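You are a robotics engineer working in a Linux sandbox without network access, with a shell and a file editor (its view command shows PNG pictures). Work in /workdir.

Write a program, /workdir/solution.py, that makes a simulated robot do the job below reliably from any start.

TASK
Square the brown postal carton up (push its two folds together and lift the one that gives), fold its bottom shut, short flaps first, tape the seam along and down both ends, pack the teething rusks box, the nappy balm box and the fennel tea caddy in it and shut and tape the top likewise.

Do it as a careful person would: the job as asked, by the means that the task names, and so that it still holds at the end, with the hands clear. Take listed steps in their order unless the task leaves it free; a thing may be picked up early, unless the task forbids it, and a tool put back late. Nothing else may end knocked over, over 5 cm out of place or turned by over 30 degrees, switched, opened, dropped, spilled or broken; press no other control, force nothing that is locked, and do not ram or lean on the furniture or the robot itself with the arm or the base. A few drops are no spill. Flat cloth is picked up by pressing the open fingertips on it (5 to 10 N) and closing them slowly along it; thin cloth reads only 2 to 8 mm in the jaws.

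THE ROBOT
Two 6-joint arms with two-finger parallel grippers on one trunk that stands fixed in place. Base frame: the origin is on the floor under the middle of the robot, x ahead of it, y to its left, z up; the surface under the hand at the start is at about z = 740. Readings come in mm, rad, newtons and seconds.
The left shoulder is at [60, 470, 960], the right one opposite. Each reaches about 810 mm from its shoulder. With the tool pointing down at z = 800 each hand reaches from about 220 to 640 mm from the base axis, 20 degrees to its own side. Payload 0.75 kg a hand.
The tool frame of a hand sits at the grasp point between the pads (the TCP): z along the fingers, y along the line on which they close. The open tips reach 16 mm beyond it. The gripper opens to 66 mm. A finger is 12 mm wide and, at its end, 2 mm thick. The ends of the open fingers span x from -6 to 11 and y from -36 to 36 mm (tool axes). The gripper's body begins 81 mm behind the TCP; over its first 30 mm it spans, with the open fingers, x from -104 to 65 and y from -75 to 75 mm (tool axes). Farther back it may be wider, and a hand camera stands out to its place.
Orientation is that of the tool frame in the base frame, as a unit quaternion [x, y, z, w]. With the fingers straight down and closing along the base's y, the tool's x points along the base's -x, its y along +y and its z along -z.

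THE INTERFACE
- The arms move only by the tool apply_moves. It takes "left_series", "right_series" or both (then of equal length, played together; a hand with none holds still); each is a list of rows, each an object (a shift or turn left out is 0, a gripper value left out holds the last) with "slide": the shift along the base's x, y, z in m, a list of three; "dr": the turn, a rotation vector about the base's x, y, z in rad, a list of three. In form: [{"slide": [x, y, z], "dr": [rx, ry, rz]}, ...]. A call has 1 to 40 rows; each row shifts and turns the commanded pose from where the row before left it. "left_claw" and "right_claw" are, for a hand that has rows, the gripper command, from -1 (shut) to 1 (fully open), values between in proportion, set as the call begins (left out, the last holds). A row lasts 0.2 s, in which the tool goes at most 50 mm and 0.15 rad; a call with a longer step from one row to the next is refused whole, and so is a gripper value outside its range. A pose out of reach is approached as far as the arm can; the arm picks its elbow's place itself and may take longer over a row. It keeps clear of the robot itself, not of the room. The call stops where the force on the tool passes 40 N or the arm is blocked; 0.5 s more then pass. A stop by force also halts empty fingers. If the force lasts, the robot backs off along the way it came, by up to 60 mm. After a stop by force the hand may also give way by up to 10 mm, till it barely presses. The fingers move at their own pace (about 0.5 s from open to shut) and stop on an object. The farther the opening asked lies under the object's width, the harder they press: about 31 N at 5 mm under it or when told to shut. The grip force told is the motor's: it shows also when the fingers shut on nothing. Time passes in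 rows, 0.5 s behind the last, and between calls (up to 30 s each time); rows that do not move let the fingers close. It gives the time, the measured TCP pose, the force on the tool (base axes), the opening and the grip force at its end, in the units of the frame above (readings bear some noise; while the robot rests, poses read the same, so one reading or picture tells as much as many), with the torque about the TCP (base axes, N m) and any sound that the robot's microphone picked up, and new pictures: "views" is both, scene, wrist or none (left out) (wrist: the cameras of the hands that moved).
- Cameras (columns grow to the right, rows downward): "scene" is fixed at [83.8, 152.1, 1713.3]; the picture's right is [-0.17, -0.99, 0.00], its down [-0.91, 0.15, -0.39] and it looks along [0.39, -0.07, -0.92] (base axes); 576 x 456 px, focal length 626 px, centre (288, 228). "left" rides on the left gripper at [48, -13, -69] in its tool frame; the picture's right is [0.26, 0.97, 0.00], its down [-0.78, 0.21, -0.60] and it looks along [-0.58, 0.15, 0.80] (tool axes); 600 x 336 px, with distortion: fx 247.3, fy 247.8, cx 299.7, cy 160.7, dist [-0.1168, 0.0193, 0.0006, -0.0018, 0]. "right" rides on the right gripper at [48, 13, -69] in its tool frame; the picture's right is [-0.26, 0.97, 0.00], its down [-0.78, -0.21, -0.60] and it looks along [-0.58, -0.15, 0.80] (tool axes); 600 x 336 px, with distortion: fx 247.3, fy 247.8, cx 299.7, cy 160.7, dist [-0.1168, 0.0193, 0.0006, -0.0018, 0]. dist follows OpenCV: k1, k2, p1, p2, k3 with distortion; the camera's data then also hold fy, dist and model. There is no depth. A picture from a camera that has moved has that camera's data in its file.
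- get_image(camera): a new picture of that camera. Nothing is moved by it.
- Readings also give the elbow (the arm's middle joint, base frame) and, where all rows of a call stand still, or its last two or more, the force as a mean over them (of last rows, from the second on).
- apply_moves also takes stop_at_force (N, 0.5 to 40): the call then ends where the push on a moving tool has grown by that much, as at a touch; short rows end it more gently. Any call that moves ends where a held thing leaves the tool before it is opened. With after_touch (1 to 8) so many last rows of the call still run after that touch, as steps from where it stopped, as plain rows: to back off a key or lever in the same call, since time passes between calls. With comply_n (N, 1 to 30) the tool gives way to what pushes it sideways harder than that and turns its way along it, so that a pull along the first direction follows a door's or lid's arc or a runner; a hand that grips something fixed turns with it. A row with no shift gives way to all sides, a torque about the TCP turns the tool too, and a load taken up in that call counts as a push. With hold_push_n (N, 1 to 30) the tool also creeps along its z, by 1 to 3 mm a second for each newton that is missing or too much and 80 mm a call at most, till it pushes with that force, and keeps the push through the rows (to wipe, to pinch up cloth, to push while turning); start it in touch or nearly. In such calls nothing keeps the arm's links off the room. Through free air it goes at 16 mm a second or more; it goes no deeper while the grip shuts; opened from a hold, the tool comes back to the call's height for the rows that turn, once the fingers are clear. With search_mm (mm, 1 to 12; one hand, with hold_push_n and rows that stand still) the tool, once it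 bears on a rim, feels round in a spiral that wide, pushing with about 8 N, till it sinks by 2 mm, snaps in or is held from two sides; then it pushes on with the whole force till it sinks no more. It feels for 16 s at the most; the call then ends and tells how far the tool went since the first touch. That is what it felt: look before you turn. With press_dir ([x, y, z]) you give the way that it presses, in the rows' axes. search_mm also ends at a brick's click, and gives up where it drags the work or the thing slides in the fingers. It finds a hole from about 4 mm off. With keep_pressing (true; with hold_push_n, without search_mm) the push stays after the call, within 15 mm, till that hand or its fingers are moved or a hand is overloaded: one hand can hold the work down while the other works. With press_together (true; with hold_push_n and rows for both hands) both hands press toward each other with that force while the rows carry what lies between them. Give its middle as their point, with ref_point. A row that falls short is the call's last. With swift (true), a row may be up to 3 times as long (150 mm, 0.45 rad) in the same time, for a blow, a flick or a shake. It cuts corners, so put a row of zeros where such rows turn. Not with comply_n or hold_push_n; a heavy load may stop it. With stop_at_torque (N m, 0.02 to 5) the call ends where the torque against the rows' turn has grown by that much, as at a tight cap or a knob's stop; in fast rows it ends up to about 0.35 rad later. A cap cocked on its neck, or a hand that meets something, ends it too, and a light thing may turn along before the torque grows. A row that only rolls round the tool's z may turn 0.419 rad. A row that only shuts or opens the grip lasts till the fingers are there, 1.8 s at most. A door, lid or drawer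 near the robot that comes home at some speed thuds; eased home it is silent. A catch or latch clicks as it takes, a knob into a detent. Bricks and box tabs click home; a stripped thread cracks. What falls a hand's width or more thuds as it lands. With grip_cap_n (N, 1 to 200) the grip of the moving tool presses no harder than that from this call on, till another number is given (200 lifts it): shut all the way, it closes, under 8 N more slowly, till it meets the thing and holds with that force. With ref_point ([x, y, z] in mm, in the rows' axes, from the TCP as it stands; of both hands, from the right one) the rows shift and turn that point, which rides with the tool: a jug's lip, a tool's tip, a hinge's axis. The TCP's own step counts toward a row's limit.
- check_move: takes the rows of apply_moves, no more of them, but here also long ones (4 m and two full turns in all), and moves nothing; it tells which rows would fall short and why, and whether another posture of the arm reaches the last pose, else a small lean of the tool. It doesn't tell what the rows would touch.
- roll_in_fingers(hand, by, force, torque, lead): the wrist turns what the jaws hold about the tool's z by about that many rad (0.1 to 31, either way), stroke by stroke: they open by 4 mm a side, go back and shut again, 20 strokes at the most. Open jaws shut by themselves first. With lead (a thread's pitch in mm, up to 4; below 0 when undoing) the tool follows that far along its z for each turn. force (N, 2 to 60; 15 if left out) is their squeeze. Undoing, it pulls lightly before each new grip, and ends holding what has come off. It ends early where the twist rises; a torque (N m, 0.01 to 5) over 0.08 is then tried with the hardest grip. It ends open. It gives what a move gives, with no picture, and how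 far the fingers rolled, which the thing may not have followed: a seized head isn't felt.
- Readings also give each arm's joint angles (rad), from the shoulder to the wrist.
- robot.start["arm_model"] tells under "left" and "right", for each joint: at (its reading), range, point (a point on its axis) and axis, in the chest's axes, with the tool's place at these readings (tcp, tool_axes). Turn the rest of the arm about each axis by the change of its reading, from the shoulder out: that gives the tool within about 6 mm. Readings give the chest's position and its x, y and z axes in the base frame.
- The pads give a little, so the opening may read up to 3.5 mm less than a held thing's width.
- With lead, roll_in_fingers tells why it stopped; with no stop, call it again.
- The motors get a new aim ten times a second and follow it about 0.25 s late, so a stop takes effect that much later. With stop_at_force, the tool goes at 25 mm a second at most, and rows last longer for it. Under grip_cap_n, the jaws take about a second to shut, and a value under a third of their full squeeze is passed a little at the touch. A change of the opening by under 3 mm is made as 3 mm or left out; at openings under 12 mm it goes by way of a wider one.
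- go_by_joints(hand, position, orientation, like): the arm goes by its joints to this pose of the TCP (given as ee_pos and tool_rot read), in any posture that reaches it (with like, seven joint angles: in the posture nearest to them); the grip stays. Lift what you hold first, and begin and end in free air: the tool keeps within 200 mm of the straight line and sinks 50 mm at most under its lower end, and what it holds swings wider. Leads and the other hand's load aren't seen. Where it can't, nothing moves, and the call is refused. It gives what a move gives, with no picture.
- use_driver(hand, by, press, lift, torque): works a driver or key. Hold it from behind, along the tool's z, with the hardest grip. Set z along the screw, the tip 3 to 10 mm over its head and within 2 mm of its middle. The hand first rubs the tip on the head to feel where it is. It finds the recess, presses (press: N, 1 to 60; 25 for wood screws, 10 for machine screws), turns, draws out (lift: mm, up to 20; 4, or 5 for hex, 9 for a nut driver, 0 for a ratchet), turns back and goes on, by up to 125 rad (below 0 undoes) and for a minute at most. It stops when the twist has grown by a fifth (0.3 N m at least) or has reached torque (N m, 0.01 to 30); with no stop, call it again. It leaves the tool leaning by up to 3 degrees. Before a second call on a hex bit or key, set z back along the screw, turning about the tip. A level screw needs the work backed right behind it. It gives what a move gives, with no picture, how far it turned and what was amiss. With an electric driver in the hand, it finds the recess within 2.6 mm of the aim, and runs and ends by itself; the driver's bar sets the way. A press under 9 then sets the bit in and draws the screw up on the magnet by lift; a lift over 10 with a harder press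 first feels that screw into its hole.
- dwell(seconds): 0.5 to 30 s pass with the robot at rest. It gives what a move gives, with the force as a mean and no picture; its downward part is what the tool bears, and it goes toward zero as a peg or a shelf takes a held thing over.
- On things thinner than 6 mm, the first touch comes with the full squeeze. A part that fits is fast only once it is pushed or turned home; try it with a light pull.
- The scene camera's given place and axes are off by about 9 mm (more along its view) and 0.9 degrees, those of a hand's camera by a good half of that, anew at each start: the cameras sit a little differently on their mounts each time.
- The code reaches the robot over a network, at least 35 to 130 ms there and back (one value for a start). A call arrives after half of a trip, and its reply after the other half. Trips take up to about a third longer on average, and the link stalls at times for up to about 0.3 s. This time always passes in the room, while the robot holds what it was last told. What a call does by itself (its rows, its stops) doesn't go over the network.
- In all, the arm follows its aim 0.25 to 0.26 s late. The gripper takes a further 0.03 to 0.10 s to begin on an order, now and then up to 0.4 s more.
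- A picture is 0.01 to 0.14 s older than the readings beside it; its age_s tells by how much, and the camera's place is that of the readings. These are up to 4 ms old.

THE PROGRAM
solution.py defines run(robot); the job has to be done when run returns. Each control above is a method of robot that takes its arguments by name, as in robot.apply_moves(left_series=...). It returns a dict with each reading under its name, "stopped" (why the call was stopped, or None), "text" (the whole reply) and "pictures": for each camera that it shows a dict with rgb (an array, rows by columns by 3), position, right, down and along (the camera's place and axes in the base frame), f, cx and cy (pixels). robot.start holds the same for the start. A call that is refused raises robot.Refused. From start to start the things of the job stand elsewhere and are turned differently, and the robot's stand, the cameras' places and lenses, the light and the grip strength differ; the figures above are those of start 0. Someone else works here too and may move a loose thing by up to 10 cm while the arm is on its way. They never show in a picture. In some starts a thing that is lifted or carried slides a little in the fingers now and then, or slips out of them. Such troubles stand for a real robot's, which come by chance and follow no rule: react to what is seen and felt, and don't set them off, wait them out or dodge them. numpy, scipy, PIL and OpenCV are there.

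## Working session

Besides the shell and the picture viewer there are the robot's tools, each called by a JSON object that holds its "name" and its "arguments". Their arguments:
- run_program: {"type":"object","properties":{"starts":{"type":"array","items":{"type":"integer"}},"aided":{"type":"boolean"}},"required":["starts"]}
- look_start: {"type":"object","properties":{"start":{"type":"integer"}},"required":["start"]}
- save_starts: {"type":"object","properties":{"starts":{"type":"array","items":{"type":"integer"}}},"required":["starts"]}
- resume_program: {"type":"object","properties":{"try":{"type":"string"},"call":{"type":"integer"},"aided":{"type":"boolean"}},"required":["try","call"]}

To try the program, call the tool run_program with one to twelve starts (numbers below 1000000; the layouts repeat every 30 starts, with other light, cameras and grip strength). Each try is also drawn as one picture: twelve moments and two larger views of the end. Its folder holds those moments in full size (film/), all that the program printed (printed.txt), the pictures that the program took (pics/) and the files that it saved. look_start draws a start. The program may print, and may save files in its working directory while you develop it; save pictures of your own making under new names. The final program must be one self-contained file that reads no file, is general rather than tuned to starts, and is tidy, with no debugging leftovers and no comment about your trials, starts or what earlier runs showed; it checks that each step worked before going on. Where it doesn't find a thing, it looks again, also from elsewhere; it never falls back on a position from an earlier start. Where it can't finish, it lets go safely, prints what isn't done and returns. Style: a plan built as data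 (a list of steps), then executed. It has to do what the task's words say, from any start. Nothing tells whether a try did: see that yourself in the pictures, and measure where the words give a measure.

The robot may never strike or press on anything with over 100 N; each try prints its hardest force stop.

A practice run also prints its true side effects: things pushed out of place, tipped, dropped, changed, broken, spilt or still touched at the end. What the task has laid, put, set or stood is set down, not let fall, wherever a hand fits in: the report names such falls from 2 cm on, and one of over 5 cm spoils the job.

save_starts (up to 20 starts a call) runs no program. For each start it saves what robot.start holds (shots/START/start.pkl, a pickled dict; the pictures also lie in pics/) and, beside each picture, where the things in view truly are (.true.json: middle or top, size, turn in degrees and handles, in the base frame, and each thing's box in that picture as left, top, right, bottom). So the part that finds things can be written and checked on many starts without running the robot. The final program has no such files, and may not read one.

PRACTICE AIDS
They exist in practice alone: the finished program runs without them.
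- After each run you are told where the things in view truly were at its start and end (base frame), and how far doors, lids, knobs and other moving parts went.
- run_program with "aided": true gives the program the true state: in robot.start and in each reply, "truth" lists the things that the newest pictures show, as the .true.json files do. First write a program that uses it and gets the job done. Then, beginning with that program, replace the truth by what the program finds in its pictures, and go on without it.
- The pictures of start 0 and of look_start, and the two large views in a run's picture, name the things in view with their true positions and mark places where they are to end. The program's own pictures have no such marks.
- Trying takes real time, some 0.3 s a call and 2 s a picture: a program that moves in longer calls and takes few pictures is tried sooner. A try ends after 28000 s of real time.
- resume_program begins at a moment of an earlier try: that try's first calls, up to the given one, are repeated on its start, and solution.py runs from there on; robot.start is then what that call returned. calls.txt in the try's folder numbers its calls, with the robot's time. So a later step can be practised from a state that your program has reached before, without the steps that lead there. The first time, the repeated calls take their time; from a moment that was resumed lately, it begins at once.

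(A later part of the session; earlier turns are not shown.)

```bash
cd /workdir; cat dev/f/c_see.py dev/f/d_models.py
```

```text
# ---------------------------------------------------------------- fitting models to pictures

# Log colour ratios (red to green, green to blue) against the table's, and how far off that hue a pixel may be.
TINTS = {
    "kraft": ((0.17, 0.245), 0.35),
    "red": ((0.75, 0.06), 0.25),
    "orange": ((0.32, 0.47), 0.25),
    "yellow": ((0.14, 0.72), 0.2),
    "green": ((-0.21, 0.33), 0.35),
    "blue": ((-0.25, -0.27), 0.35),
}


class Solid:
    """A convex body from a polygon at height z0 up to a like one at z1. Its colour is a name or "" for any."""

    def __init__(self, polygon, z0, z1, colour, top=None):
        count = len(polygon)
        low = np.c_[polygon, np.full(count, z0)]
        high = np.c_[polygon if top is None else top, np.full(count, z1)]
        self.colour = colour
        self.corners = np.r_[low, high].astype(float)
        self.middle = self.corners.mean(0)
        sides = np.cross(np.roll(low, -1, 0) - low, high - low)
        sides = sides / np.linalg.norm(sides, axis=1)[:, None] * np.sign(((low - self.middle) * sides).sum(1))[:, None]
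        self.normals = np.r_[sides, [-Z, Z]]
        self.offsets = np.r_[(low * sides).sum(1), -z0, z1]
        i = np.arange(count)
        j = (i + 1) % count
        # An edge is given by its two corners and its two faces.
        self.edges = np.r_[np.c_[i, j, i, 0 * i + count], np.c_[i + count, j + count, i, 0 * i + count + 1],
                           np.c_[j, j + count, i, j]]
        bent = (self.normals[self.edges[:, 2]] * self.normals[self.edges[:, 3]]).sum(1) < 0.5
        self.creased = bent & (np.ptp(self.corners, axis=0).min() > 8) & (colour != "dark")


Part = namedtuple("Part", "origin axes solid")


def rectangle(x, y):
    return [(x[0], y[0]), (x[1], y[0]), (x[1], y[1]), (x[0], y[1])]


def block(x, y, z, colour=""):
    return Solid(rectangle(x, y), *z, colour)


def drum(x, y, radius, z, colour=""):
    return Solid([(x + radius * cosd(a), y + radius * sind(a)) for a in range(0, 360, 12)], *z, colour)


def place(solids, origin, axes):
    return [Part(origin, axes, solid) for solid in solids]


def cast(parts, eye, rays):
    """For each ray from the eye: the distance to the first part, that part's index (-1: none) and its normal there."""
    reach = np.full(len(rays), np.inf)
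    which = np.full(len(rays), -1)
    normal = np.zeros((len(rays), 3))
    for k, (origin, axes, solid) in enumerate(parts):
        normals = solid.normals @ axes.T
        slope = rays @ normals.T
        t = (solid.offsets - normals @ (eye - origin)) / np.where(np.abs(slope) < 1e-9, 1e-9, slope)
        enter = np.where(slope < 0, t, -np.inf)
        first = enter.max(1)
        hit = (first < np.where(slope >= 0, t, np.inf).min(1)) & (first > 0) & (first < reach)
        reach[hit], which[hit], normal[hit] = first[hit], k, normals[enter.argmax(1)[hit]]
    return reach, which, normal


class View:
    """An undistorted picture with its camera. A camera's error is a turn about `pivot` and a shift: six numbers,
    whose likely sizes are `doubt`. `blind` lists the parts that hide something."""

    def __init__(self, picture, white=None):
        self.K = vec([picture["f"], 0, picture["cx"]], [0, picture.get("fy", picture["f"]), picture["cy"]], [0, 0, 1])
        self.rgb = np.ascontiguousarray(picture["rgb"])
        if picture.get("dist") is not None:
            self.rgb = cv2.undistort(self.rgb, self.K, vec(*picture["dist"]))
        self.size = vec(*self.rgb.shape[1::-1])
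        self.eye = self.pivot = vec(*picture["position"])
        self.axes = Rotation.from_matrix(np.c_[picture["right"], picture["down"], picture["along"]]).as_matrix()
        self.blind = []
        self.doubt = np.zeros(6)
        self.maps = {}
        logs = np.log(cv2.GaussianBlur(self.rgb.astype(np.float32), (0, 0), 0.7) + 6)
        self.light, self.warm, self.sunny = logs.mean(2), logs[..., 0] - logs[..., 1], logs[..., 1] - logs[..., 2]
        self.white = self.table_tint() if white is None else white
        self.warm -= self.white[0]
        self.sunny -= self.white[1]

    def table_tint(self):
        """The commonest tint among the brighter parts of the table top."""
        pixels = self.project(vec(*[(x, y, TABLE) for x in range(220, 640, 8) for y in range(-560, 500, 8)]))
        pixels = pixels[self.inside(pixels)]
        light = self.read(self.light, pixels)
        tints = np.c_[self.read(self.warm, pixels), self.read(self.sunny, pixels)][light >= np.median(light)]
        seed = tints[np.argsort(tints.sum(1))[len(tints) // 5]]
        for _ in range(4):
            seed = np.median(tints[np.linalg.norm(tints - seed, axis=1) < 0.08], axis=0)
        return seed

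    def camera(self, error=None):
        if error is None:
            return self.eye, self.axes
        turn = from_rotvec(np.radians(error[:3]))
        return self.pivot + turn @ (self.eye - self.pivot) + error[3:], turn @ self.axes

    def correct(self, error):
        self.eye, self.axes = self.camera(error)

    def project(self, points, error=None):
        eye, axes = self.camera(error)
        seen = (points - eye) @ axes @ self.K.T
        return seen[..., :2] / np.maximum(seen[..., 2:], 1e-3)

    def rays(self, pixels, error=None):
        rays = np.c_[pixels, np.ones(len(pixels))] @ np.linalg.inv(self.K).T @ self.camera(error)[1].T
        return rays / np.linalg.norm(rays, axis=1)[:, None]

    def inside(self, pixels):
        return ((pixels > 3) & (pixels < self.size - 4)).all(-1)

    @staticmethod
    def read(image, pixels):
        grid = pixels.astype(np.float32).reshape(-1, pixels.shape[-2], 2)
        values = cv2.remap(image, grid[..., 0], grid[..., 1], cv2.INTER_LINEAR, borderMode=cv2.BORDER_REPLICATE)
        return values.reshape(pixels.shape[:-1])

    def likeness(self, colour):
        """How much each pixel looks like that colour, from 0 to 1."""
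        if colour == "dark":
            return -1.5 * self.light
        if colour not in self.maps:
            (a, b), wide = TINTS[colour]
            along = (self.warm * a + self.sunny * b) / (a * a + b * b)
            aside = np.abs(self.warm * b - self.sunny * a) / (a * a + b * b)
            like = ramp(along, 0, 1) * ramp(aside, 2 * wide, wide) * (ramp(along, 2.8, 2) if colour == "kraft" else 1)
            self.maps[colour] = like.astype(np.float32)
        return self.maps[colour]


def corners_of(parts):
    return np.concatenate([origin + solid.corners @ axes.T for origin, axes, solid in parts])


Outline = namedtuple("Outline", "ends share normal colour")


def points_on(parts, ends, share):
    corners = corners_of(parts)
    return corners[ends[:, 0]] + (corners[ends[:, 1]] - corners[ends[:, 0]]) * share[:, None]


def outline(view, parts, error, spacing):
    """Points on the visible edges: the edge's corners, how far along it, the outward normal in the picture, and the
    colour that ends there ("" where only the shading changes)."""
    eye = view.camera(error)[0]
    edges, first = [], 0
    for k, (origin, axes, solid) in enumerate(parts):
        facing = solid.normals @ (axes.T @ (eye - origin)) > solid.offsets
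        one, other = facing[solid.edges[:, 2]], facing[solid.edges[:, 3]]
        rows = np.c_[solid.edges[:, :2] + first, np.full(len(one), k), one != other]
        edges.append(rows[(one != other) | (one & other & solid.creased)])
        first += len(solid.corners)
    edges = np.concatenate(edges)
    a, b = corners_of(parts)[edges[:, :2].T]
    sight = eye - (a + b) / 2
    length = np.linalg.norm(np.cross(b - a, sight), axis=1) / (sight ** 2).sum(1) * view.K[0, 0]
    counts = np.minimum(60, length / spacing + 0.6).astype(int)
    share = np.concatenate([(np.arange(count) + 0.5) / max(count, 1) for count in counts])
    edges = np.repeat(edges, counts, axis=0)
    ends, index, rim = edges[:, :2], edges[:, 2], edges[:, 3] > 0

    points = points_on(parts, ends, share)
    pixels = view.project(points, error)
    along = view.project(points_on(parts, ends, share + 0.01), error) - pixels
    normal = np.c_[along[:, 1], -along[:, 0]] / (np.linalg.norm(along, axis=1)[:, None] + 1e-9)
    middles = np.array([origin + axes @ solid.middle for origin, axes, solid in parts])
    inward = view.project(points + 0.02 * (middles[index] - points), error) - pixels
    normal *= np.where((inward * normal).sum(1) > 0, -1, 1)[:, None]

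    everything = parts + view.blind
    depth = np.linalg.norm(points - eye, axis=1)
    visible = view.inside(pixels) & (cast(everything, eye, (points - eye) / depth[:, None])[0] > depth - 1)
    beside = np.clip(5 * view.K[0, 0] / depth, 2, 5)[:, None] * normal
    behind, which, far_normal = cast(everything, eye, view.rays(pixels + beside, error))
    near_normal = cast(parts, eye, view.rays(pixels - beside, error))[2]
    colours = np.array([part.solid.colour for part in everything] + ["none"])
    differs = colours[which] != colours[index]
    shaded = (np.abs(behind - depth) > 25) | ((far_normal * near_normal).sum(1) < 0.8)
    keep = visible & (which < len(parts)) & (differs | shaded)
    return Outline(ends[keep], share[keep], normal[keep], np.where(rim & differs, colours[index], "")[keep])


def steps_near(view, pixels, normal, colours, reach):
    """The four clearest steps in the picture along each normal: how many pixels away, and how clear (0 to 1)."""
    offsets = np.arange(-reach - 2, reach + 2.1, 0.5)
    tangent = np.c_[-normal[:, 1], normal[:, 0]]

    def fall(image, k):
        line = pixels[k, None] + offsets[:, None] * normal[k, None]
        profile = sum(view.read(image, line + aside * tangent[k, None]) for aside in (-2, 0, 2)) / 3
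        return profile[:, :-4] - profile[:, 4:]

    steep = np.zeros((len(pixels), len(offsets) - 4))
    for colour in set(colours):
        k = colours == colour
        if colour:
            steep[k] = fall(view.likeness(colour), k) / 0.25
        else:
            steep[k] = np.sqrt(sum(fall(image, k) ** 2 for image in (view.light, view.warm, view.sunny))) / 0.09
    before, here, after = steep[:, :-2], steep[:, 1:-1], steep[:, 2:]
    peaks = np.where((here > before) & (here >= after) & (here > 0.2), here, 0)
    best = np.argsort(-peaks, 1)[:, :4]
    before, here, after, peaks = (np.take_along_axis(v, best, 1) for v in (before, here, after, peaks))
    between = 0.25 * np.clip((before - after) / np.minimum(before - 2 * here + after, -1e-6), -1, 1)
    return offsets[3:-3][best] + between, peaks ** 2 / (1 + peaks ** 2)


Fit = namedtuple("Fit", "x spread found score")


def fit(views, model, guess, sigma, reach=20, tries=60, start=None):
    """Moves a model's parameters, known to within sigma, until its edges lie on those in the pictures.

    model(x) gives each view's parts and camera error. The result has the parameters, their spread, the share of the
    outline that was found in each view, and a score to compare fits by."""
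    guess, sigma = vec(*guess), vec(*sigma)
    free = np.flatnonzero(sigma)
    x = vec(*(guess if start is None else start))
    random = np.random.default_rng(0)
    for reach, tries, spacing in ((reach, tries, 8), (max(6, reach / 3), 8, 5), (4, 1, 5)):
        nudged = [model(x + 0.05 * sigma * (np.arange(len(x)) == i)) for i in free]
        rows = []
        for k, (view, (parts, error)) in enumerate(zip(views, model(x))):
            ends, share, normal, colours = outline(view, parts, error, spacing)
            if len(ends):
                pixels = view.project(points_on(parts, ends, share), error)
                moved = vec(*[view.project(points_on(m[k][0], ends, share), m[k][1]) - pixels for m in nudged])
                rows.append(((moved * normal).sum(2).T / 0.05, *steps_near(view, pixels, normal, colours, reach),
                             (colours != "") | (colours == "").all(), np.full(len(ends), k)))
        if not rows:
            return Fit(x, sigma, np.zeros(len(views)), 0.0)
        slopes, steps, clear, rim, source = map(np.concatenate, zip(*rows))
        weight = np.where(rim, 1, 0.5) / 6
        products = (slopes[:, :, None] * slopes[:, None]).reshape(len(slopes), -1)
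        strayed = (x - guess)[free] / sigma[free]
        moves = random.normal(size=(tries, len(free)))
        moves *= np.minimum(1, 0.6 * reach / np.sqrt(((moves @ slopes.T) ** 2).mean(1) + 1e-9))[:, None]
        moves[0] = 0
        for width in np.geomspace(max(1.5, reach / 4), 1.2, 12):
            miss = steps - (moves @ slopes.T)[..., None]
            pull = clear * np.exp(-0.5 * (miss / width) ** 2)
            support = pull.sum(2)
            pull *= (weight / (support + 0.2) / width ** 2)[..., None]
            curvature = (pull.sum(2) @ products).reshape(tries, len(free), -1) + np.eye(len(free))
            moves += np.linalg.solve(curvature, ((pull * miss).sum(2) @ slopes - strayed - moves)[..., None])[..., 0]
        scores = np.log1p(support / 0.2) @ weight - 0.5 * ((strayed + moves) ** 2).sum(1)
        best = np.argmax(scores)
        x[free] += moves[best] * sigma[free]
    spread = np.zeros(len(x))
    spread[free] = np.sqrt(np.diag(np.linalg.inv(curvature[best]))) * sigma[free]
    found = [((support[best] > 0.15) & rim)[source == k].sum() / max(1, rim[source == k].sum()) for k in range(len(views))]
    return Fit(x, spread, vec(*found), scores[best])


def locate(views, parts, guess, sigma, reach=20, tries=60, start=None):
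    """Fits parts(x) together with each view's camera error, whose six numbers follow x in the result."""
    def model(x):
        shape = parts(x[:len(guess)])
        return [(shape, error) for error in x[len(guess):].reshape(-1, 6)]

    return fit(views, model, np.r_[guess, np.zeros(6 * len(views))],
               np.concatenate([sigma] + [view.doubt for view in views]), reach, tries, start)


def search(view, thing, colour, reach, turns):
    """The thing, shifted by up to `reach` and turned by one of `turns` to where its colour fits the picture best."""
    corners = corners_of([part for part in thing.parts() if part.solid.colour == colour])
    middle = vec(thing.x, thing.y, corners[:, 2].mean())
    radius = 1.3 * np.linalg.norm(corners - middle, axis=1).max()
    step = radius / 24
    offsets = step * np.arange(-24 - int(reach / step), 25 + int(reach / step))
    plane = middle + np.stack(np.meshgrid(offsets, offsets, [0], indexing="ij"), -1).reshape(-1, 3)
    rays = (plane - view.eye) / np.linalg.norm(plane - view.eye, axis=1)[:, None]
    pixels, shape = view.project(plane), (len(offsets), -1)
    seen = (view.inside(pixels) & (cast(view.blind, view.eye, rays)[1] < 0)).reshape(shape).astype(np.float32)
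    like = seen * view.read(view.likeness(colour), pixels.reshape(*shape, 2))
    central = rays[np.abs(plane - middle).max(1) < 24.5 * step]

    def mean(mask):
        total, count = (cv2.matchTemplate(image, mask, cv2.TM_CCORR) for image in (like, seen))
        return total / (count + 0.15 * mask.sum() + 1e-6)

    finds = []
    for turn in turns:
        turned = thing._replace(yaw=thing.yaw + turn)
        parts = turned.parts()
        coloured = vec(*[part.solid.colour == colour for part in parts], False)
        mask = coloured[cast(parts, view.eye, central)[1]].reshape(49, 49).astype(np.float32)
        score = mean(mask) - mean(cv2.dilate(mask, np.ones((7, 7))) - mask)
        shift = offsets[24 + np.array(np.unravel_index(score.argmax(), score.shape))]
        finds.append((score.max(), turned._replace(x=thing.x + shift[0], y=thing.y + shift[1])))
    return max(finds, key=lambda find: find[0])


# ---------------------------------------------------------------- what the things look like

def fingers(opening, first, last, margin=0.0, colour="dark"):
    """Both fingers in the tool's axes, from `first` to `last` mm behind their tips."""
    def section(side, back):
        inner, outer = opening / 2 - 0.15 + 0.06 * back, opening / 2 + 1.25 + 0.4 * back
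        return rectangle((-1.4 - 0.28 * back - margin, 8.5 + 0.217 * back + margin),
                         (side * (inner - margin), side * (outer + margin)))
    return [Solid(section(side, last), 16 - last, 16 - first, colour, section(side, first)) for side in (1, -1)]


# Half the carton's length and width between the middles of its walls, half its walls' heights, and its flaps' length.
LONG, WIDE, LONG_WALL, SHORT_WALL, FLAP = 121.75, 86.75, 50.5, 47.0, 86.0
LONG_PANELS = (block((-120, 120), (-LONG_WALL, LONG_WALL), (0, 3.5), "kraft"),
               block((-119, 119), (0, FLAP), (-1.75, 1.75), "kraft"), LONG_WALL)
SHORT_PANELS = (block((-85, 85), (-SHORT_WALL, SHORT_WALL), (0, 3.5), "kraft"),
                block((-82, 82), (0, FLAP), (-1.75, 1.75), "kraft"), SHORT_WALL)


# For each way that the carton rests: the height of its middle (lying: of its lower wall), its axes, and the angles of
# the flaps at the end that isn't being worked on.
STANCES = {
    "lying": (3.8, np.eye(3), (0, 0, 0, 0)),
    "inverted": (136.5, rot(X, 90), (0, 0, 0, 0)),
    "on end": (123.5, rot(Y, -90) @ rot(X, 90), (90, 90, 92, 92)),
    "upright": (52.25, rot(X, 90), (90, 90, 92, 92)),
}


class Carton(namedtuple("Carton", "stance x y yaw opening left right near far", defaults=[89, 0, 0, 0, 0])):
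    """`opening` is the angle between the walls (2 flat, 90 square). The last four are the angles by which the long
    (left, right) and the short (near, far) flaps of the end that is being worked on are folded in."""

    def frame(self):
        """At the middle: x along a long wall, y along the folds, z across."""
        height, tilt, _ = STANCES[self.stance]
        axes = rot(Z, self.yaw) @ tilt
        rise = 85 * axes @ vec(cosd(self.opening), 0, sind(self.opening)) if self.stance == "lying" else 0
        return Pose(vec(self.x, self.y, TABLE + height) + rise, axes)

    def site(self):
        """The frame to work in. Lying: on the table under the lower wall. Standing: x along the seam, y to its left,
        z up from the hinges of the upper short flaps."""
        if self.stance == "lying":
            return Pose(vec(self.x, self.y, TABLE), rot(Z, self.yaw))
        return within(self.frame(), Pose(SHORT_WALL * Y, rot(X, -90)))

    def is_near(self, x, y, yaw, distance, angle):
        return np.hypot(self.x - x, self.y - y) < distance and abs(wrap(self.yaw - yaw)) < angle

    def parts(self):
        middle, axes, _ = self.frame()
        slant = vec(cosd(self.opening), 0, sind(self.opening))
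        across = np.cross(Y, slant)
        walls = ((LONG_PANELS, -85 * slant, -Z), (LONG_PANELS, 85 * slant, Z),
                 (SHORT_PANELS, -120 * X, -across), (SHORT_PANELS, 120 * X, across))
        parts = []
        for ((wall, flap, height), centre, out), *angles in zip(walls, STANCES[self.stance][2], self[-4:]):
            parts.append(Part(middle + axes @ centre, axes @ axes_zy(out, Y), wall))
            for end, angle in zip((-Y, Y), angles):
                turned = axes_zy(out * cosd(angle) + end * sind(angle), end * cosd(angle) - out * sind(angle))
                parts.append(Part(middle + axes @ (centre + 1.75 * out + height * end), axes @ turned, flap))
        return parts


class Thing(namedtuple("Thing", "name solids colour level period x y yaw", defaults=[0, 0, 0])):
    """Something to pick up. It is found by `colour`, has its origin at the height `level`, and looks the same
    again after a turn by `period` (0: by any angle)."""

    def site(self):
        return Pose(vec(self.x, self.y, self.level), rot(Z, self.yaw))

    def parts(self):
        return place(self.solids, *self.site()[:2])


RUSKS = Thing("teething rusks box", [block((-52.5, 52.5), (-23, 23), (0, 69.5)),
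                                     block((-52.5, 52.5), (-23, 23), (69.5, 70), "yellow")], "yellow", 744, 180)
BALM = Thing("nappy balm box", [block((-55, 55), (-20, 20), (0, 33.5), "blue"),
                                block((-55, 55), (-20, 20), (33.5, 34))], "blue", 744, 180)
CADDY = Thing("fennel tea caddy", [drum(0, 0, 26.5, (0, 66), "green"), drum(0, 0, 26.5, (66, 72))], "green", 744, 0)

# The tape gun's axes: x from the handle to the nose, y from the roller's side to the roll's, z along the roll.
GUN = Thing("tape gun", [block((-153.5, -24.3), (-28.3, -8), (-12, 12.5), "red"),
                         drum(33.6, 8.7, 52.9, (-23.2, 24.8), "orange"), drum(33.6, 8.7, 36.5, (20, 25.1), "red"),
                         drum(141.5, -51, 11.8, (-25, 23.2))], "red", 769, 360)

HAND_BODY = [block((-38, 26), (-80, 80), (-112, -76), "robot"), block((-40, 32), (-42, 42), (-235, -105), "robot"),
             block((20, 74), (-30, 30), (-104, -66), "robot"), block((-110, -35), (-28, 28), (-165, -82), "robot")]
ARM_LINK = block((-45, 45), (-45, 45), (-40, 340), "robot")


def arm_parts(hand):
    """Rough, generous shapes of an arm: what lies behind them can't be seen."""
    arm = forward(hand.name, hand.joints)
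    parts = place(HAND_BODY + fingers(hand.opening, -2, 92, 4, "robot"), arm.position, arm.axes)
    for first, last in ((shoulder(hand.name), arm.elbow), (arm.elbow, arm.wrist)):
        parts.append(Part(first, axes_zy(last - first, np.cross(Z, last - first)), ARM_LINK))
    return parts
```

```bash
cd /workdir; cat dev/f/e_eyes.py dev/f/h_things.py dev/f/i_plan.py
```

```text
# ---------------------------------------------------------------- looking

WORK_POINT = vec(400, -20, 800)
RAW_SCENE_DOUBT = vec(0.55, 0.55, 0.55, 7, 7, 12)
SCENE_DOUBT = vec(0.3, 0.3, 0.3, 1.2, 1.2, 1.2)
HAND_DOUBT = vec(2, 2, 2, 1.5, 1.5, 1.5)
# A hand shares its camera's shift and turn about the vertical, so they don't matter to what that hand picks up.
PICKING_DOUBT = vec(2, 2, 0, 0, 0, 1.5)


class Eyes:
    """The three cameras, and what is known of how they truly sit."""

    def __init__(self, robot, arms):
        self.robot, self.arms = robot, arms
        self.whites, self.mounts, self.scene = {}, {}, None
        self.finger_views = {name: [self.finger_view(robot.start["pictures"][name], name)] for name in HANDS}

    def picture(self, camera):
        return self.robot.get_image(camera=camera)["pictures"][camera]

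    def finger_view(self, picture, name):
        view, hand = View(picture, np.zeros(2)), self.arms.hands[name]
        view.eye = view.pivot = hand.pose.axes.T @ (view.eye - hand.pose.position)
        view.axes = hand.pose.axes.T @ view.axes
        view.blind = place(fingers(hand.opening, 31, 60, 2, "robot"), *BASE[:2])
        return view, place(fingers(hand.opening, 0, 35), *BASE[:2])

    def calibrate(self):
        """From over the table: each hand camera's mount by its open fingers, and each camera's tint by the table."""
        for name in HANDS:
            picture = self.picture(name)
            self.finger_views[name].append(self.finger_view(picture, name))
            views, tips = zip(*self.finger_views[name])
            self.mounts[name] = fit(views, lambda x: [(parts, x) for parts in tips], np.zeros(6),
                                    [0.3] * 3 + [5] * 3, 35, 200).x
            self.whites[name] = View(picture).white
        self.whites["scene"] = View(self.picture("scene")).white

    def view(self, camera):
        view = View(self.picture(camera), self.whites[camera])
        view.blind = [part for name, hand in self.arms.hands.items() if name != camera for part in arm_parts(hand)]
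        if camera in HANDS:
            hand = self.arms.hands[camera]
            view.correct((self.mounts[camera].reshape(2, 3) @ hand.pose.axes.T).ravel())
            view.pivot, view.doubt = hand.pose.position, HAND_DOUBT
            view.blind += place(fingers(hand.opening, -1, 80, 1.5, "robot"), *hand.pose[:2])
        elif self.scene is None:
            view.doubt = RAW_SCENE_DOUBT
        else:
            view.eye, view.axes = self.scene
            view.pivot, view.doubt = WORK_POINT, SCENE_DOUBT
        return view

    def carton(self, expected, cameras):
        """The carton, taken to be about as in one of the expected states."""
        views = [self.view(camera) for camera in ("scene", *cameras)]
        carton, errors = find_carton(views, expected)
        if self.scene is None and len(views) == 3:
            self.scene = views[0].camera(errors[0])
        return carton

    def thing(self, camera, thing, reach):
        """A thing that is about where it is given, or up to `reach` from there; None if it isn't seen."""
        view = self.view(camera)
        view.doubt = PICKING_DOUBT
        return find_thing(view, thing, reach)


def find_carton(views, expected):
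    """The carton, and the cameras' errors. The first view, the scene's, finds it; the others sharpen the result."""
    def spread(carton):
        if carton.stance == "lying":
            return vec(15, 15, 4, 1.5 if carton.opening < 6 else 6, 0, 0, 0, 0)
        return vec(15, 15, 4, 2, 8, 8, 8, 8)

    def refine(carton, views, **settings):
        found = locate(views, lambda x: Carton(carton.stance, *x).parts(), carton[1:], spread(carton), **settings)
        return carton, found

    scene = views[0]
    fits = [refine(carton, [scene]) for carton in expected]
    if max(found.found[0] for _, found in fits) < 0.75:
        fits += [refine(search(scene, carton, "kraft", 160, range(-35, 36, 7))[1], [scene]) for carton in expected]
    guess, found = max(fits, key=lambda each: each[1].score)
    if found.found[0] < 0.5:
        raise Trouble("the carton isn't to be seen as expected")
    parts = Carton(guess.stance, *found.x[:8]).parts()
    errors = [fit([view], lambda x: [(parts, x)], np.zeros(6), view.doubt + np.r_[ZERO, 2 * scene.doubt[3:]], 45, 150).x
              for view in views[1:]]
    if errors:
        found = refine(guess, views, reach=6, tries=1, start=np.concatenate([found.x] + errors))[1]
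    return Carton(guess.stance, *found.x[:8]), found.x[8:].reshape(-1, 6)


def find_thing(view, thing, reach):
    turns = range(0, thing.period, 10) if thing.period else [0]
    score, rough = search(view, thing, thing.colour, reach, turns)
    found = locate([view], lambda x: Thing(*thing[:-3], *x).parts(), rough[-3:], [8, 8, 6 if thing.period else 0],
                   tries=150)
    if score < 0.2 or found.found[0] < 0.5:
        return None
    x, y, yaw = found.x[:3]
    return thing._replace(x=x, y=y, yaw=thing.yaw + wrap(yaw - thing.yaw, thing.period or 360))


# ---------------------------------------------------------------- picking things up

def find(job, name, thing):
    """Looks for a thing with a hand's camera, from one place after another."""
    side = HANDS[name]
    for x, y, z in ((290, 340, 1000), (380, 380, 1030), (250, 440, 1030), (350, 220, 1080)):
        job.arms.swing(**{name: Pose(vec(x, side * y, z), DOWN)})
        seen = job.eyes.thing(name, thing._replace(x=x + 140, y=side * y), 220)
        if seen:
            return seen
    raise Trouble(f"the {thing.name} isn't to be seen")


def close_in(job, name, thing, grasp, opening):
    """Finds a thing and lowers the open fingers round it, looking again on the way; gives the thing as it lies."""
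    arms, backward = job.arms, grasp.axes[:, 0] * vec(1, 1, 0)
    for _ in range(3):
        arms.grip(**{name: OPEN})
        thing = find(job, name, thing)
        for move, above, back in ((arms.swing, 130, 45), (arms.fly, 55, 25)):
            move(thing.site(), **{name: moved(grasp, above * Z + back * backward)})
            seen = job.eyes.thing(name, thing, 25)
            if not seen or np.hypot(seen.x - thing.x, seen.y - thing.y) > 25:
                arms.fly(thing.site(), **{name: moved(grasp, 150 * Z)})
                break
            thing = seen
        else:
            arms.grip(**{name: opening})
            arms.fly(thing.site(), 15, **{name: moved(grasp, 42 * Z)})
            arms.go(thing.site(), 8, **{name: grasp})
            return thing
    raise Trouble(f"the {thing.name} doesn't stay put")


# ---------------------------------------------------------------- packing

FLOOR = 747.0


def pack(job, good, height, width, grasp, turn, spots):
    """Carries one of the goods into the carton, lowers it at the first of `spots` and shoves it on to the second.
    `grasp` is how deep the fingers take it, how far they lean and how far they are off its middle."""
    arms, (depth, lean, off) = job.arms, grasp
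    grasp = tip_at(vec(off, 0, height - depth), rot(Y, lean) @ axes_zx(-Z, -X))
    good = close_in(job, "left", good._replace(yaw=-90), grasp, width + 18)
    arms.grip(15, left=0)

    def set_down(frame):
        arms.go(frame, 4, left=[moved(grasp, 6 * Z), moved(grasp, -2 * Z)])
        arms.grip(left=width + 12)
        job.put_back = None

    def put_back():
        arms.fly(good.site(), 15, left=[moved(grasp, 200 * Z), moved(grasp, 20 * Z)])
        set_down(good.site())

    def check_grip():
        check(abs(arms.left.opening - width) < 6, f"the {good.name} isn't in the fingers")

    def inside(spot, above=0):
        frame = within(job.carton.site(), Pose(vec(*spot, 0), rot(Z, turn - 90)))
        return frame._replace(position=at_height(frame.position, FLOOR + above))

    check_grip()
    arms.go(good.site(), 8, left=moved(grasp, 30 * Z))
    job.put_back = put_back
    lifted, over = moved(good.site(), 156 * Z), inside(spots[0], 198)
    passing = Pose(over.position + 200 * Y, slerp(lifted.axes, over.axes, 0.6))
    arms.fly(speed=25, left=[within(frame, grasp) for frame in (lifted, passing)])
    job.look()
    arms.fly(inside(spots[0], 198), 25, left=grasp)
    check_grip()
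    arms.fly(inside(spots[0], 50), 15, left=grasp)
    arms.go(speed=6, left=[within(frame, grasp) for frame in (inside(spots[0], 8), inside(spots[1], 6))])
    check_grip()
    set_down(inside(spots[1]))
    way_out = inside(spots[1], 30), inside(mix(vec(*spots[1]), vec(*spots[0]), 0.4), 70), inside(spots[1], 160)
    arms.fly(speed=15, left=[within(frame, grasp) for frame in way_out])
    arms.fly(moved(inside(spots[1], 183), 200 * Y), left=grasp)


# ---------------------------------------------------------------- taping

ROLLER, ROLLER_RADIUS, GUN_WEIGHT, GUN_CENTRE = vec(142.5, -51.5, 0), 12.0, 3.5, vec(20, 0, 0)
GUN_GRIP = Pose(vec(-44, -17.5, 2), rot(Y, -12) @ DOWN)


def gun_load(weight):
    return Load(weight, *[GUN_GRIP.axes.T @ (point - GUN_GRIP.position) for point in (GUN_CENTRE, ROLLER)])


def nose_down(pitch):
    return rot(Y, pitch) @ rot(X, 90)


def raising(gun):
    """The grip's path that rears the lying gun up on its nose, so that its weight never twists it in the fingers."""
    lying = gun.site()
    roller, reared = lying.position + lying.axes @ ROLLER, rot(Z, min(5, gun.yaw)) @ nose_down(66)
    path = []
    for t in np.linspace(0, 1, 13):
        axes = slerp(lying.axes, reared, t)
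        flat = axes[2, 2]
        height = TABLE + 29 * flat + ROLLER_RADIUS * np.sqrt(max(0, 1 - flat ** 2)) + 150 * max(0, 0.6 - flat)
        path.append(within(Pose(at_height(roller - 110 * t * lying.axes[:, 0], height) - axes @ ROLLER, axes), GUN_GRIP))
    return path


def take_gun(job):
    arms = job.arms
    gun = close_in(job, "right", GUN, GUN_GRIP, 53)
    job.gun_place = job.gun_place or gun
    arms.grip(right=0)
    check(abs(arms.right.opening - 19) < 5, "the tape gun's handle isn't in the fingers")
    job.put_back = lambda: lay_gun_down(job)
    arms.go(speed=12, turn=0.06, right=raising(gun)[1:])
    arms.right.load = gun_load(GUN_WEIGHT)


def lay_gun_down(job):
    arms, path = job.arms, raising(job.gun_place)[::-1]
    job.put_back = None
    arms.go(speed=20, right=[moved(path[0], 60 * Z), path[0]])
    arms.right.load = gun_load(2)
    arms.go(speed=10, turn=0.06, rest=2, right=path[1:])
    arms.right.load = Load()
    arms.grip(right=53)
    arms.fly(speed=20, right=moved(path[-1], 130 * Z))


class Taping:
    """Leads the gun's roller over the carton. A waypoint is the roller's place along the seam and above the flaps, the
    gun's pitch, and the push along the seam and upward. After each move a look tells where the roller truly is."""

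    def __init__(self, job):
        self.job, self.arms = job, job.arms
        self.shift, self.twist = np.zeros(3), np.zeros(3)
        self.roller, self.sounds = None, ""

    def site(self):
        return moved(self.job.carton.site(), 5.25 * Z)

    def pose(self, along, above, pitch, push=(0, 0), aside=0):
        axes, force = from_rotvec(self.twist) @ nose_down(pitch), vec(push[0], 0, push[1])
        moment = np.cross(axes @ (ROLLER - GUN_GRIP.position), force)
        moment += np.cross(axes @ (GUN_CENTRE - GUN_GRIP.position), 2 * Z)
        give = rot(Z, moment @ axes[:, 2] / 110)
        position = vec(along, aside, above) + self.shift + axes @ (GUN_GRIP.position - ROLLER)
        return Pose(position, axes @ give @ GUN_GRIP.axes, force)

    def go(self, *waypoints, speed=4, free=(0, 0)):
        """`free` tells whether nothing holds the roller along the seam, and up and down, so that a miss that way can
        be made up for. Gives whether tape was heard to run."""
        site = self.site()
        self.arms.go(site, speed, rest=2, right=[self.pose(*waypoint) for waypoint in waypoints])
        heard = self.arms.heard
        self.sounds += heard
        gun = self.job.eyes.held_gun(self.job.carton)
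        self.roller = site.axes.T @ (gun.position + gun.axes @ ROLLER - site.position)
        along, above, _, *rest = waypoints[-1]
        wanted = vec(along, rest[1] if len(rest) > 1 else 0, above)
        self.shift -= vec(0.8 * free[0], 0.6, 0.8 * free[1]) * (self.roller - wanted)
        self.twist += 0.4 * np.cross(site.axes.T @ gun.axes[:, 2], -Y)
        return "rip" in heard

    def far_end(self):
        self.go((160, 50, 56, (0, 0), -120), speed=25, free=(1, 1))
        self.go((160, 40, 56), speed=20, free=(1, 1))
        self.go((158, 10, 56), (158, -44, 58), speed=8, free=(1, 1))
        self.go((150, -46, 58), speed=8, free=(1, 1))
        self.go((140, -46, 60, (-1, 0)), (135, -46, 76, (-3, 0)))
        force = 4.2
        while "rip" not in self.sounds:
            check(force < 8, "the tape doesn't take on the far end")
            self.go((135, -46, 76, (-force, 0)))
            force += 0.8
        push = (-max(force, 5.5), 0)
        self.go((135, -46, 76, push), (135, -28, 76, push))
        self.go((135, -6, 75, push))

    def top(self):
        push = (-1.5, -8)
        self.go((135, -6, 72), (139, 6, 66), (132, 20, 66))
        self.go((108, 20, 66), free=(1, 1))
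        self.go((104, 12, 66), (102, 11, 66, push))
        self.go((78, 11, 66, push))
        hold_aside(self.job)
        along = 78
        while self.roller[0] > -106:
            along -= min(30, self.roller[0] + 111)
            check(along > -150, "the roller doesn't get along the seam")
            self.go((along, 11, 66, push))
        return along

    def near_end(self, along):
        self.go((along, 11, 66), (self.roller[0] - 8, 19, 58), (-132, 18, 40), (-143, 8, 28), free=(1, 1))
        self.go((-142, -8, 28), free=(1, 1))
        force = 6
        while not self.go((-135, -8, 28), (-135, -8, 28, (force, 0))):
            force += 1.5
            check(force < 12, "the tape doesn't take on the near end")
        above = -8
        while self.roller[2] > -40:
            above -= min(14, self.roller[2] + 44)
            check(above > -65, "the roller doesn't get down the near end")
            self.go((-135, above, 28, (force + 1, -1)))
        check("snap" not in self.sounds, "the tape parted on the way")
        self.go((-135, above, 28), (-150, above, 30), (-157, 6, 38))
        self.go((-165, 60, 45), speed=8)
        self.go((-100, 85, 60, (0, 0), -200), speed=20)
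        check("snap" in self.sounds, "the tape wasn't cut")


BESIDE_SEAM = rot(X, -40) @ axes_zx(-Z, -Y)


def hold_aside(job):
    """Once the tape holds the far end, the left hand moves out of the gun's way and presses the left flap."""
    arms, site = job.arms, job.carton.site()
    arms.go(site, 5, rest=0, left=tip_at(vec(-70, 0, 9), HOLDING))
    arms.fly(site, 20, left=[tip_at(vec(-82, 3, 24), HOLDING), tip_at(vec(-90, 110, 50), HOLDING),
                             tip_at(vec(-20, 110, 50), BESIDE_SEAM), tip_at(vec(-10, 62, 25), BESIDE_SEAM)])
    arms.go(site, 4, rest=2, left=[tip_at(vec(-10, 56, 9), BESIDE_SEAM, -force * Z) for force in (0, 15)])


def tape_seam(job):
    arms, site = job.arms, job.carton.site()
    take_gun(job)
    taping = Taping(job)
    taping.far_end()
    taping.near_end(taping.top())
    arms.go(site, 5, rest=0, left=tip_at(vec(-10, 56, 9), BESIDE_SEAM))
    arms.fly(site, 20, left=[tip_at(vec(-10, out, above), BESIDE_SEAM) for out, above in ((62, 40), (170, 120))])
    lay_gun_down(job)
    carton = job.look()
    check(min(carton.left, carton.right) > 82, "the tape doesn't hold the flaps down")


# ---------------------------------------------------------------- the plan

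Step = namedtuple("Step", "what action arguments", defaults=[()])

PLAN = [
    Step("find the carton", survey),
    Step("draw the flat carton into reach", drag_into_reach),
    Step("square the carton up", square_up),
    Step("stand it bottom up", stand_up),
    Step("spread the long bottom flaps", spread_long_flaps),
    Step("fold the short bottom flaps", fold_bottom_short_flaps),
    Step("turn the seam toward the gun", slide, (385, -70, 11, TURNING)),
    Step("fold the long bottom flaps", fold_bottom_long_flaps),
    Step("hold the bottom shut", hold_shut),
    Step("tape the bottom", tape_seam),
    Step("tip the carton over", tip_over),
    Step("set it on its bottom", set_upright),
    Step("pack the teething rusks box", pack, (RUSKS, 70, 46, (22, -12, 0), 0, ((-20, -13), (-44, -13)))),
    Step("pack the nappy balm box", pack, (BALM, 34, 40, (16, -12, -15), 90, ((45, -12), (-17, -12)))),
    Step("pack the fennel tea caddy", pack, (CADDY, 72, 53, (22, 10, 0), 0, ((-12, 45), (-12, 45)))),
    Step("turn the carton for its short flaps", slide, (358, -55, -25)),
    Step("fold the short top flaps", fold_top_short_flaps),
    Step("turn the seam toward the gun", slide, (385, -70, 13)),
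    Step("fold the long top flaps", fold_top_long_flaps),
    Step("hold the top shut", hold_shut),
    Step("tape the top", tape_seam),
    Step("take the hands away", Job.stand_clear),
]


def run(robot):
    job = Job(robot)
    for step in PLAN:
        step.action(job, *step.arguments)
```

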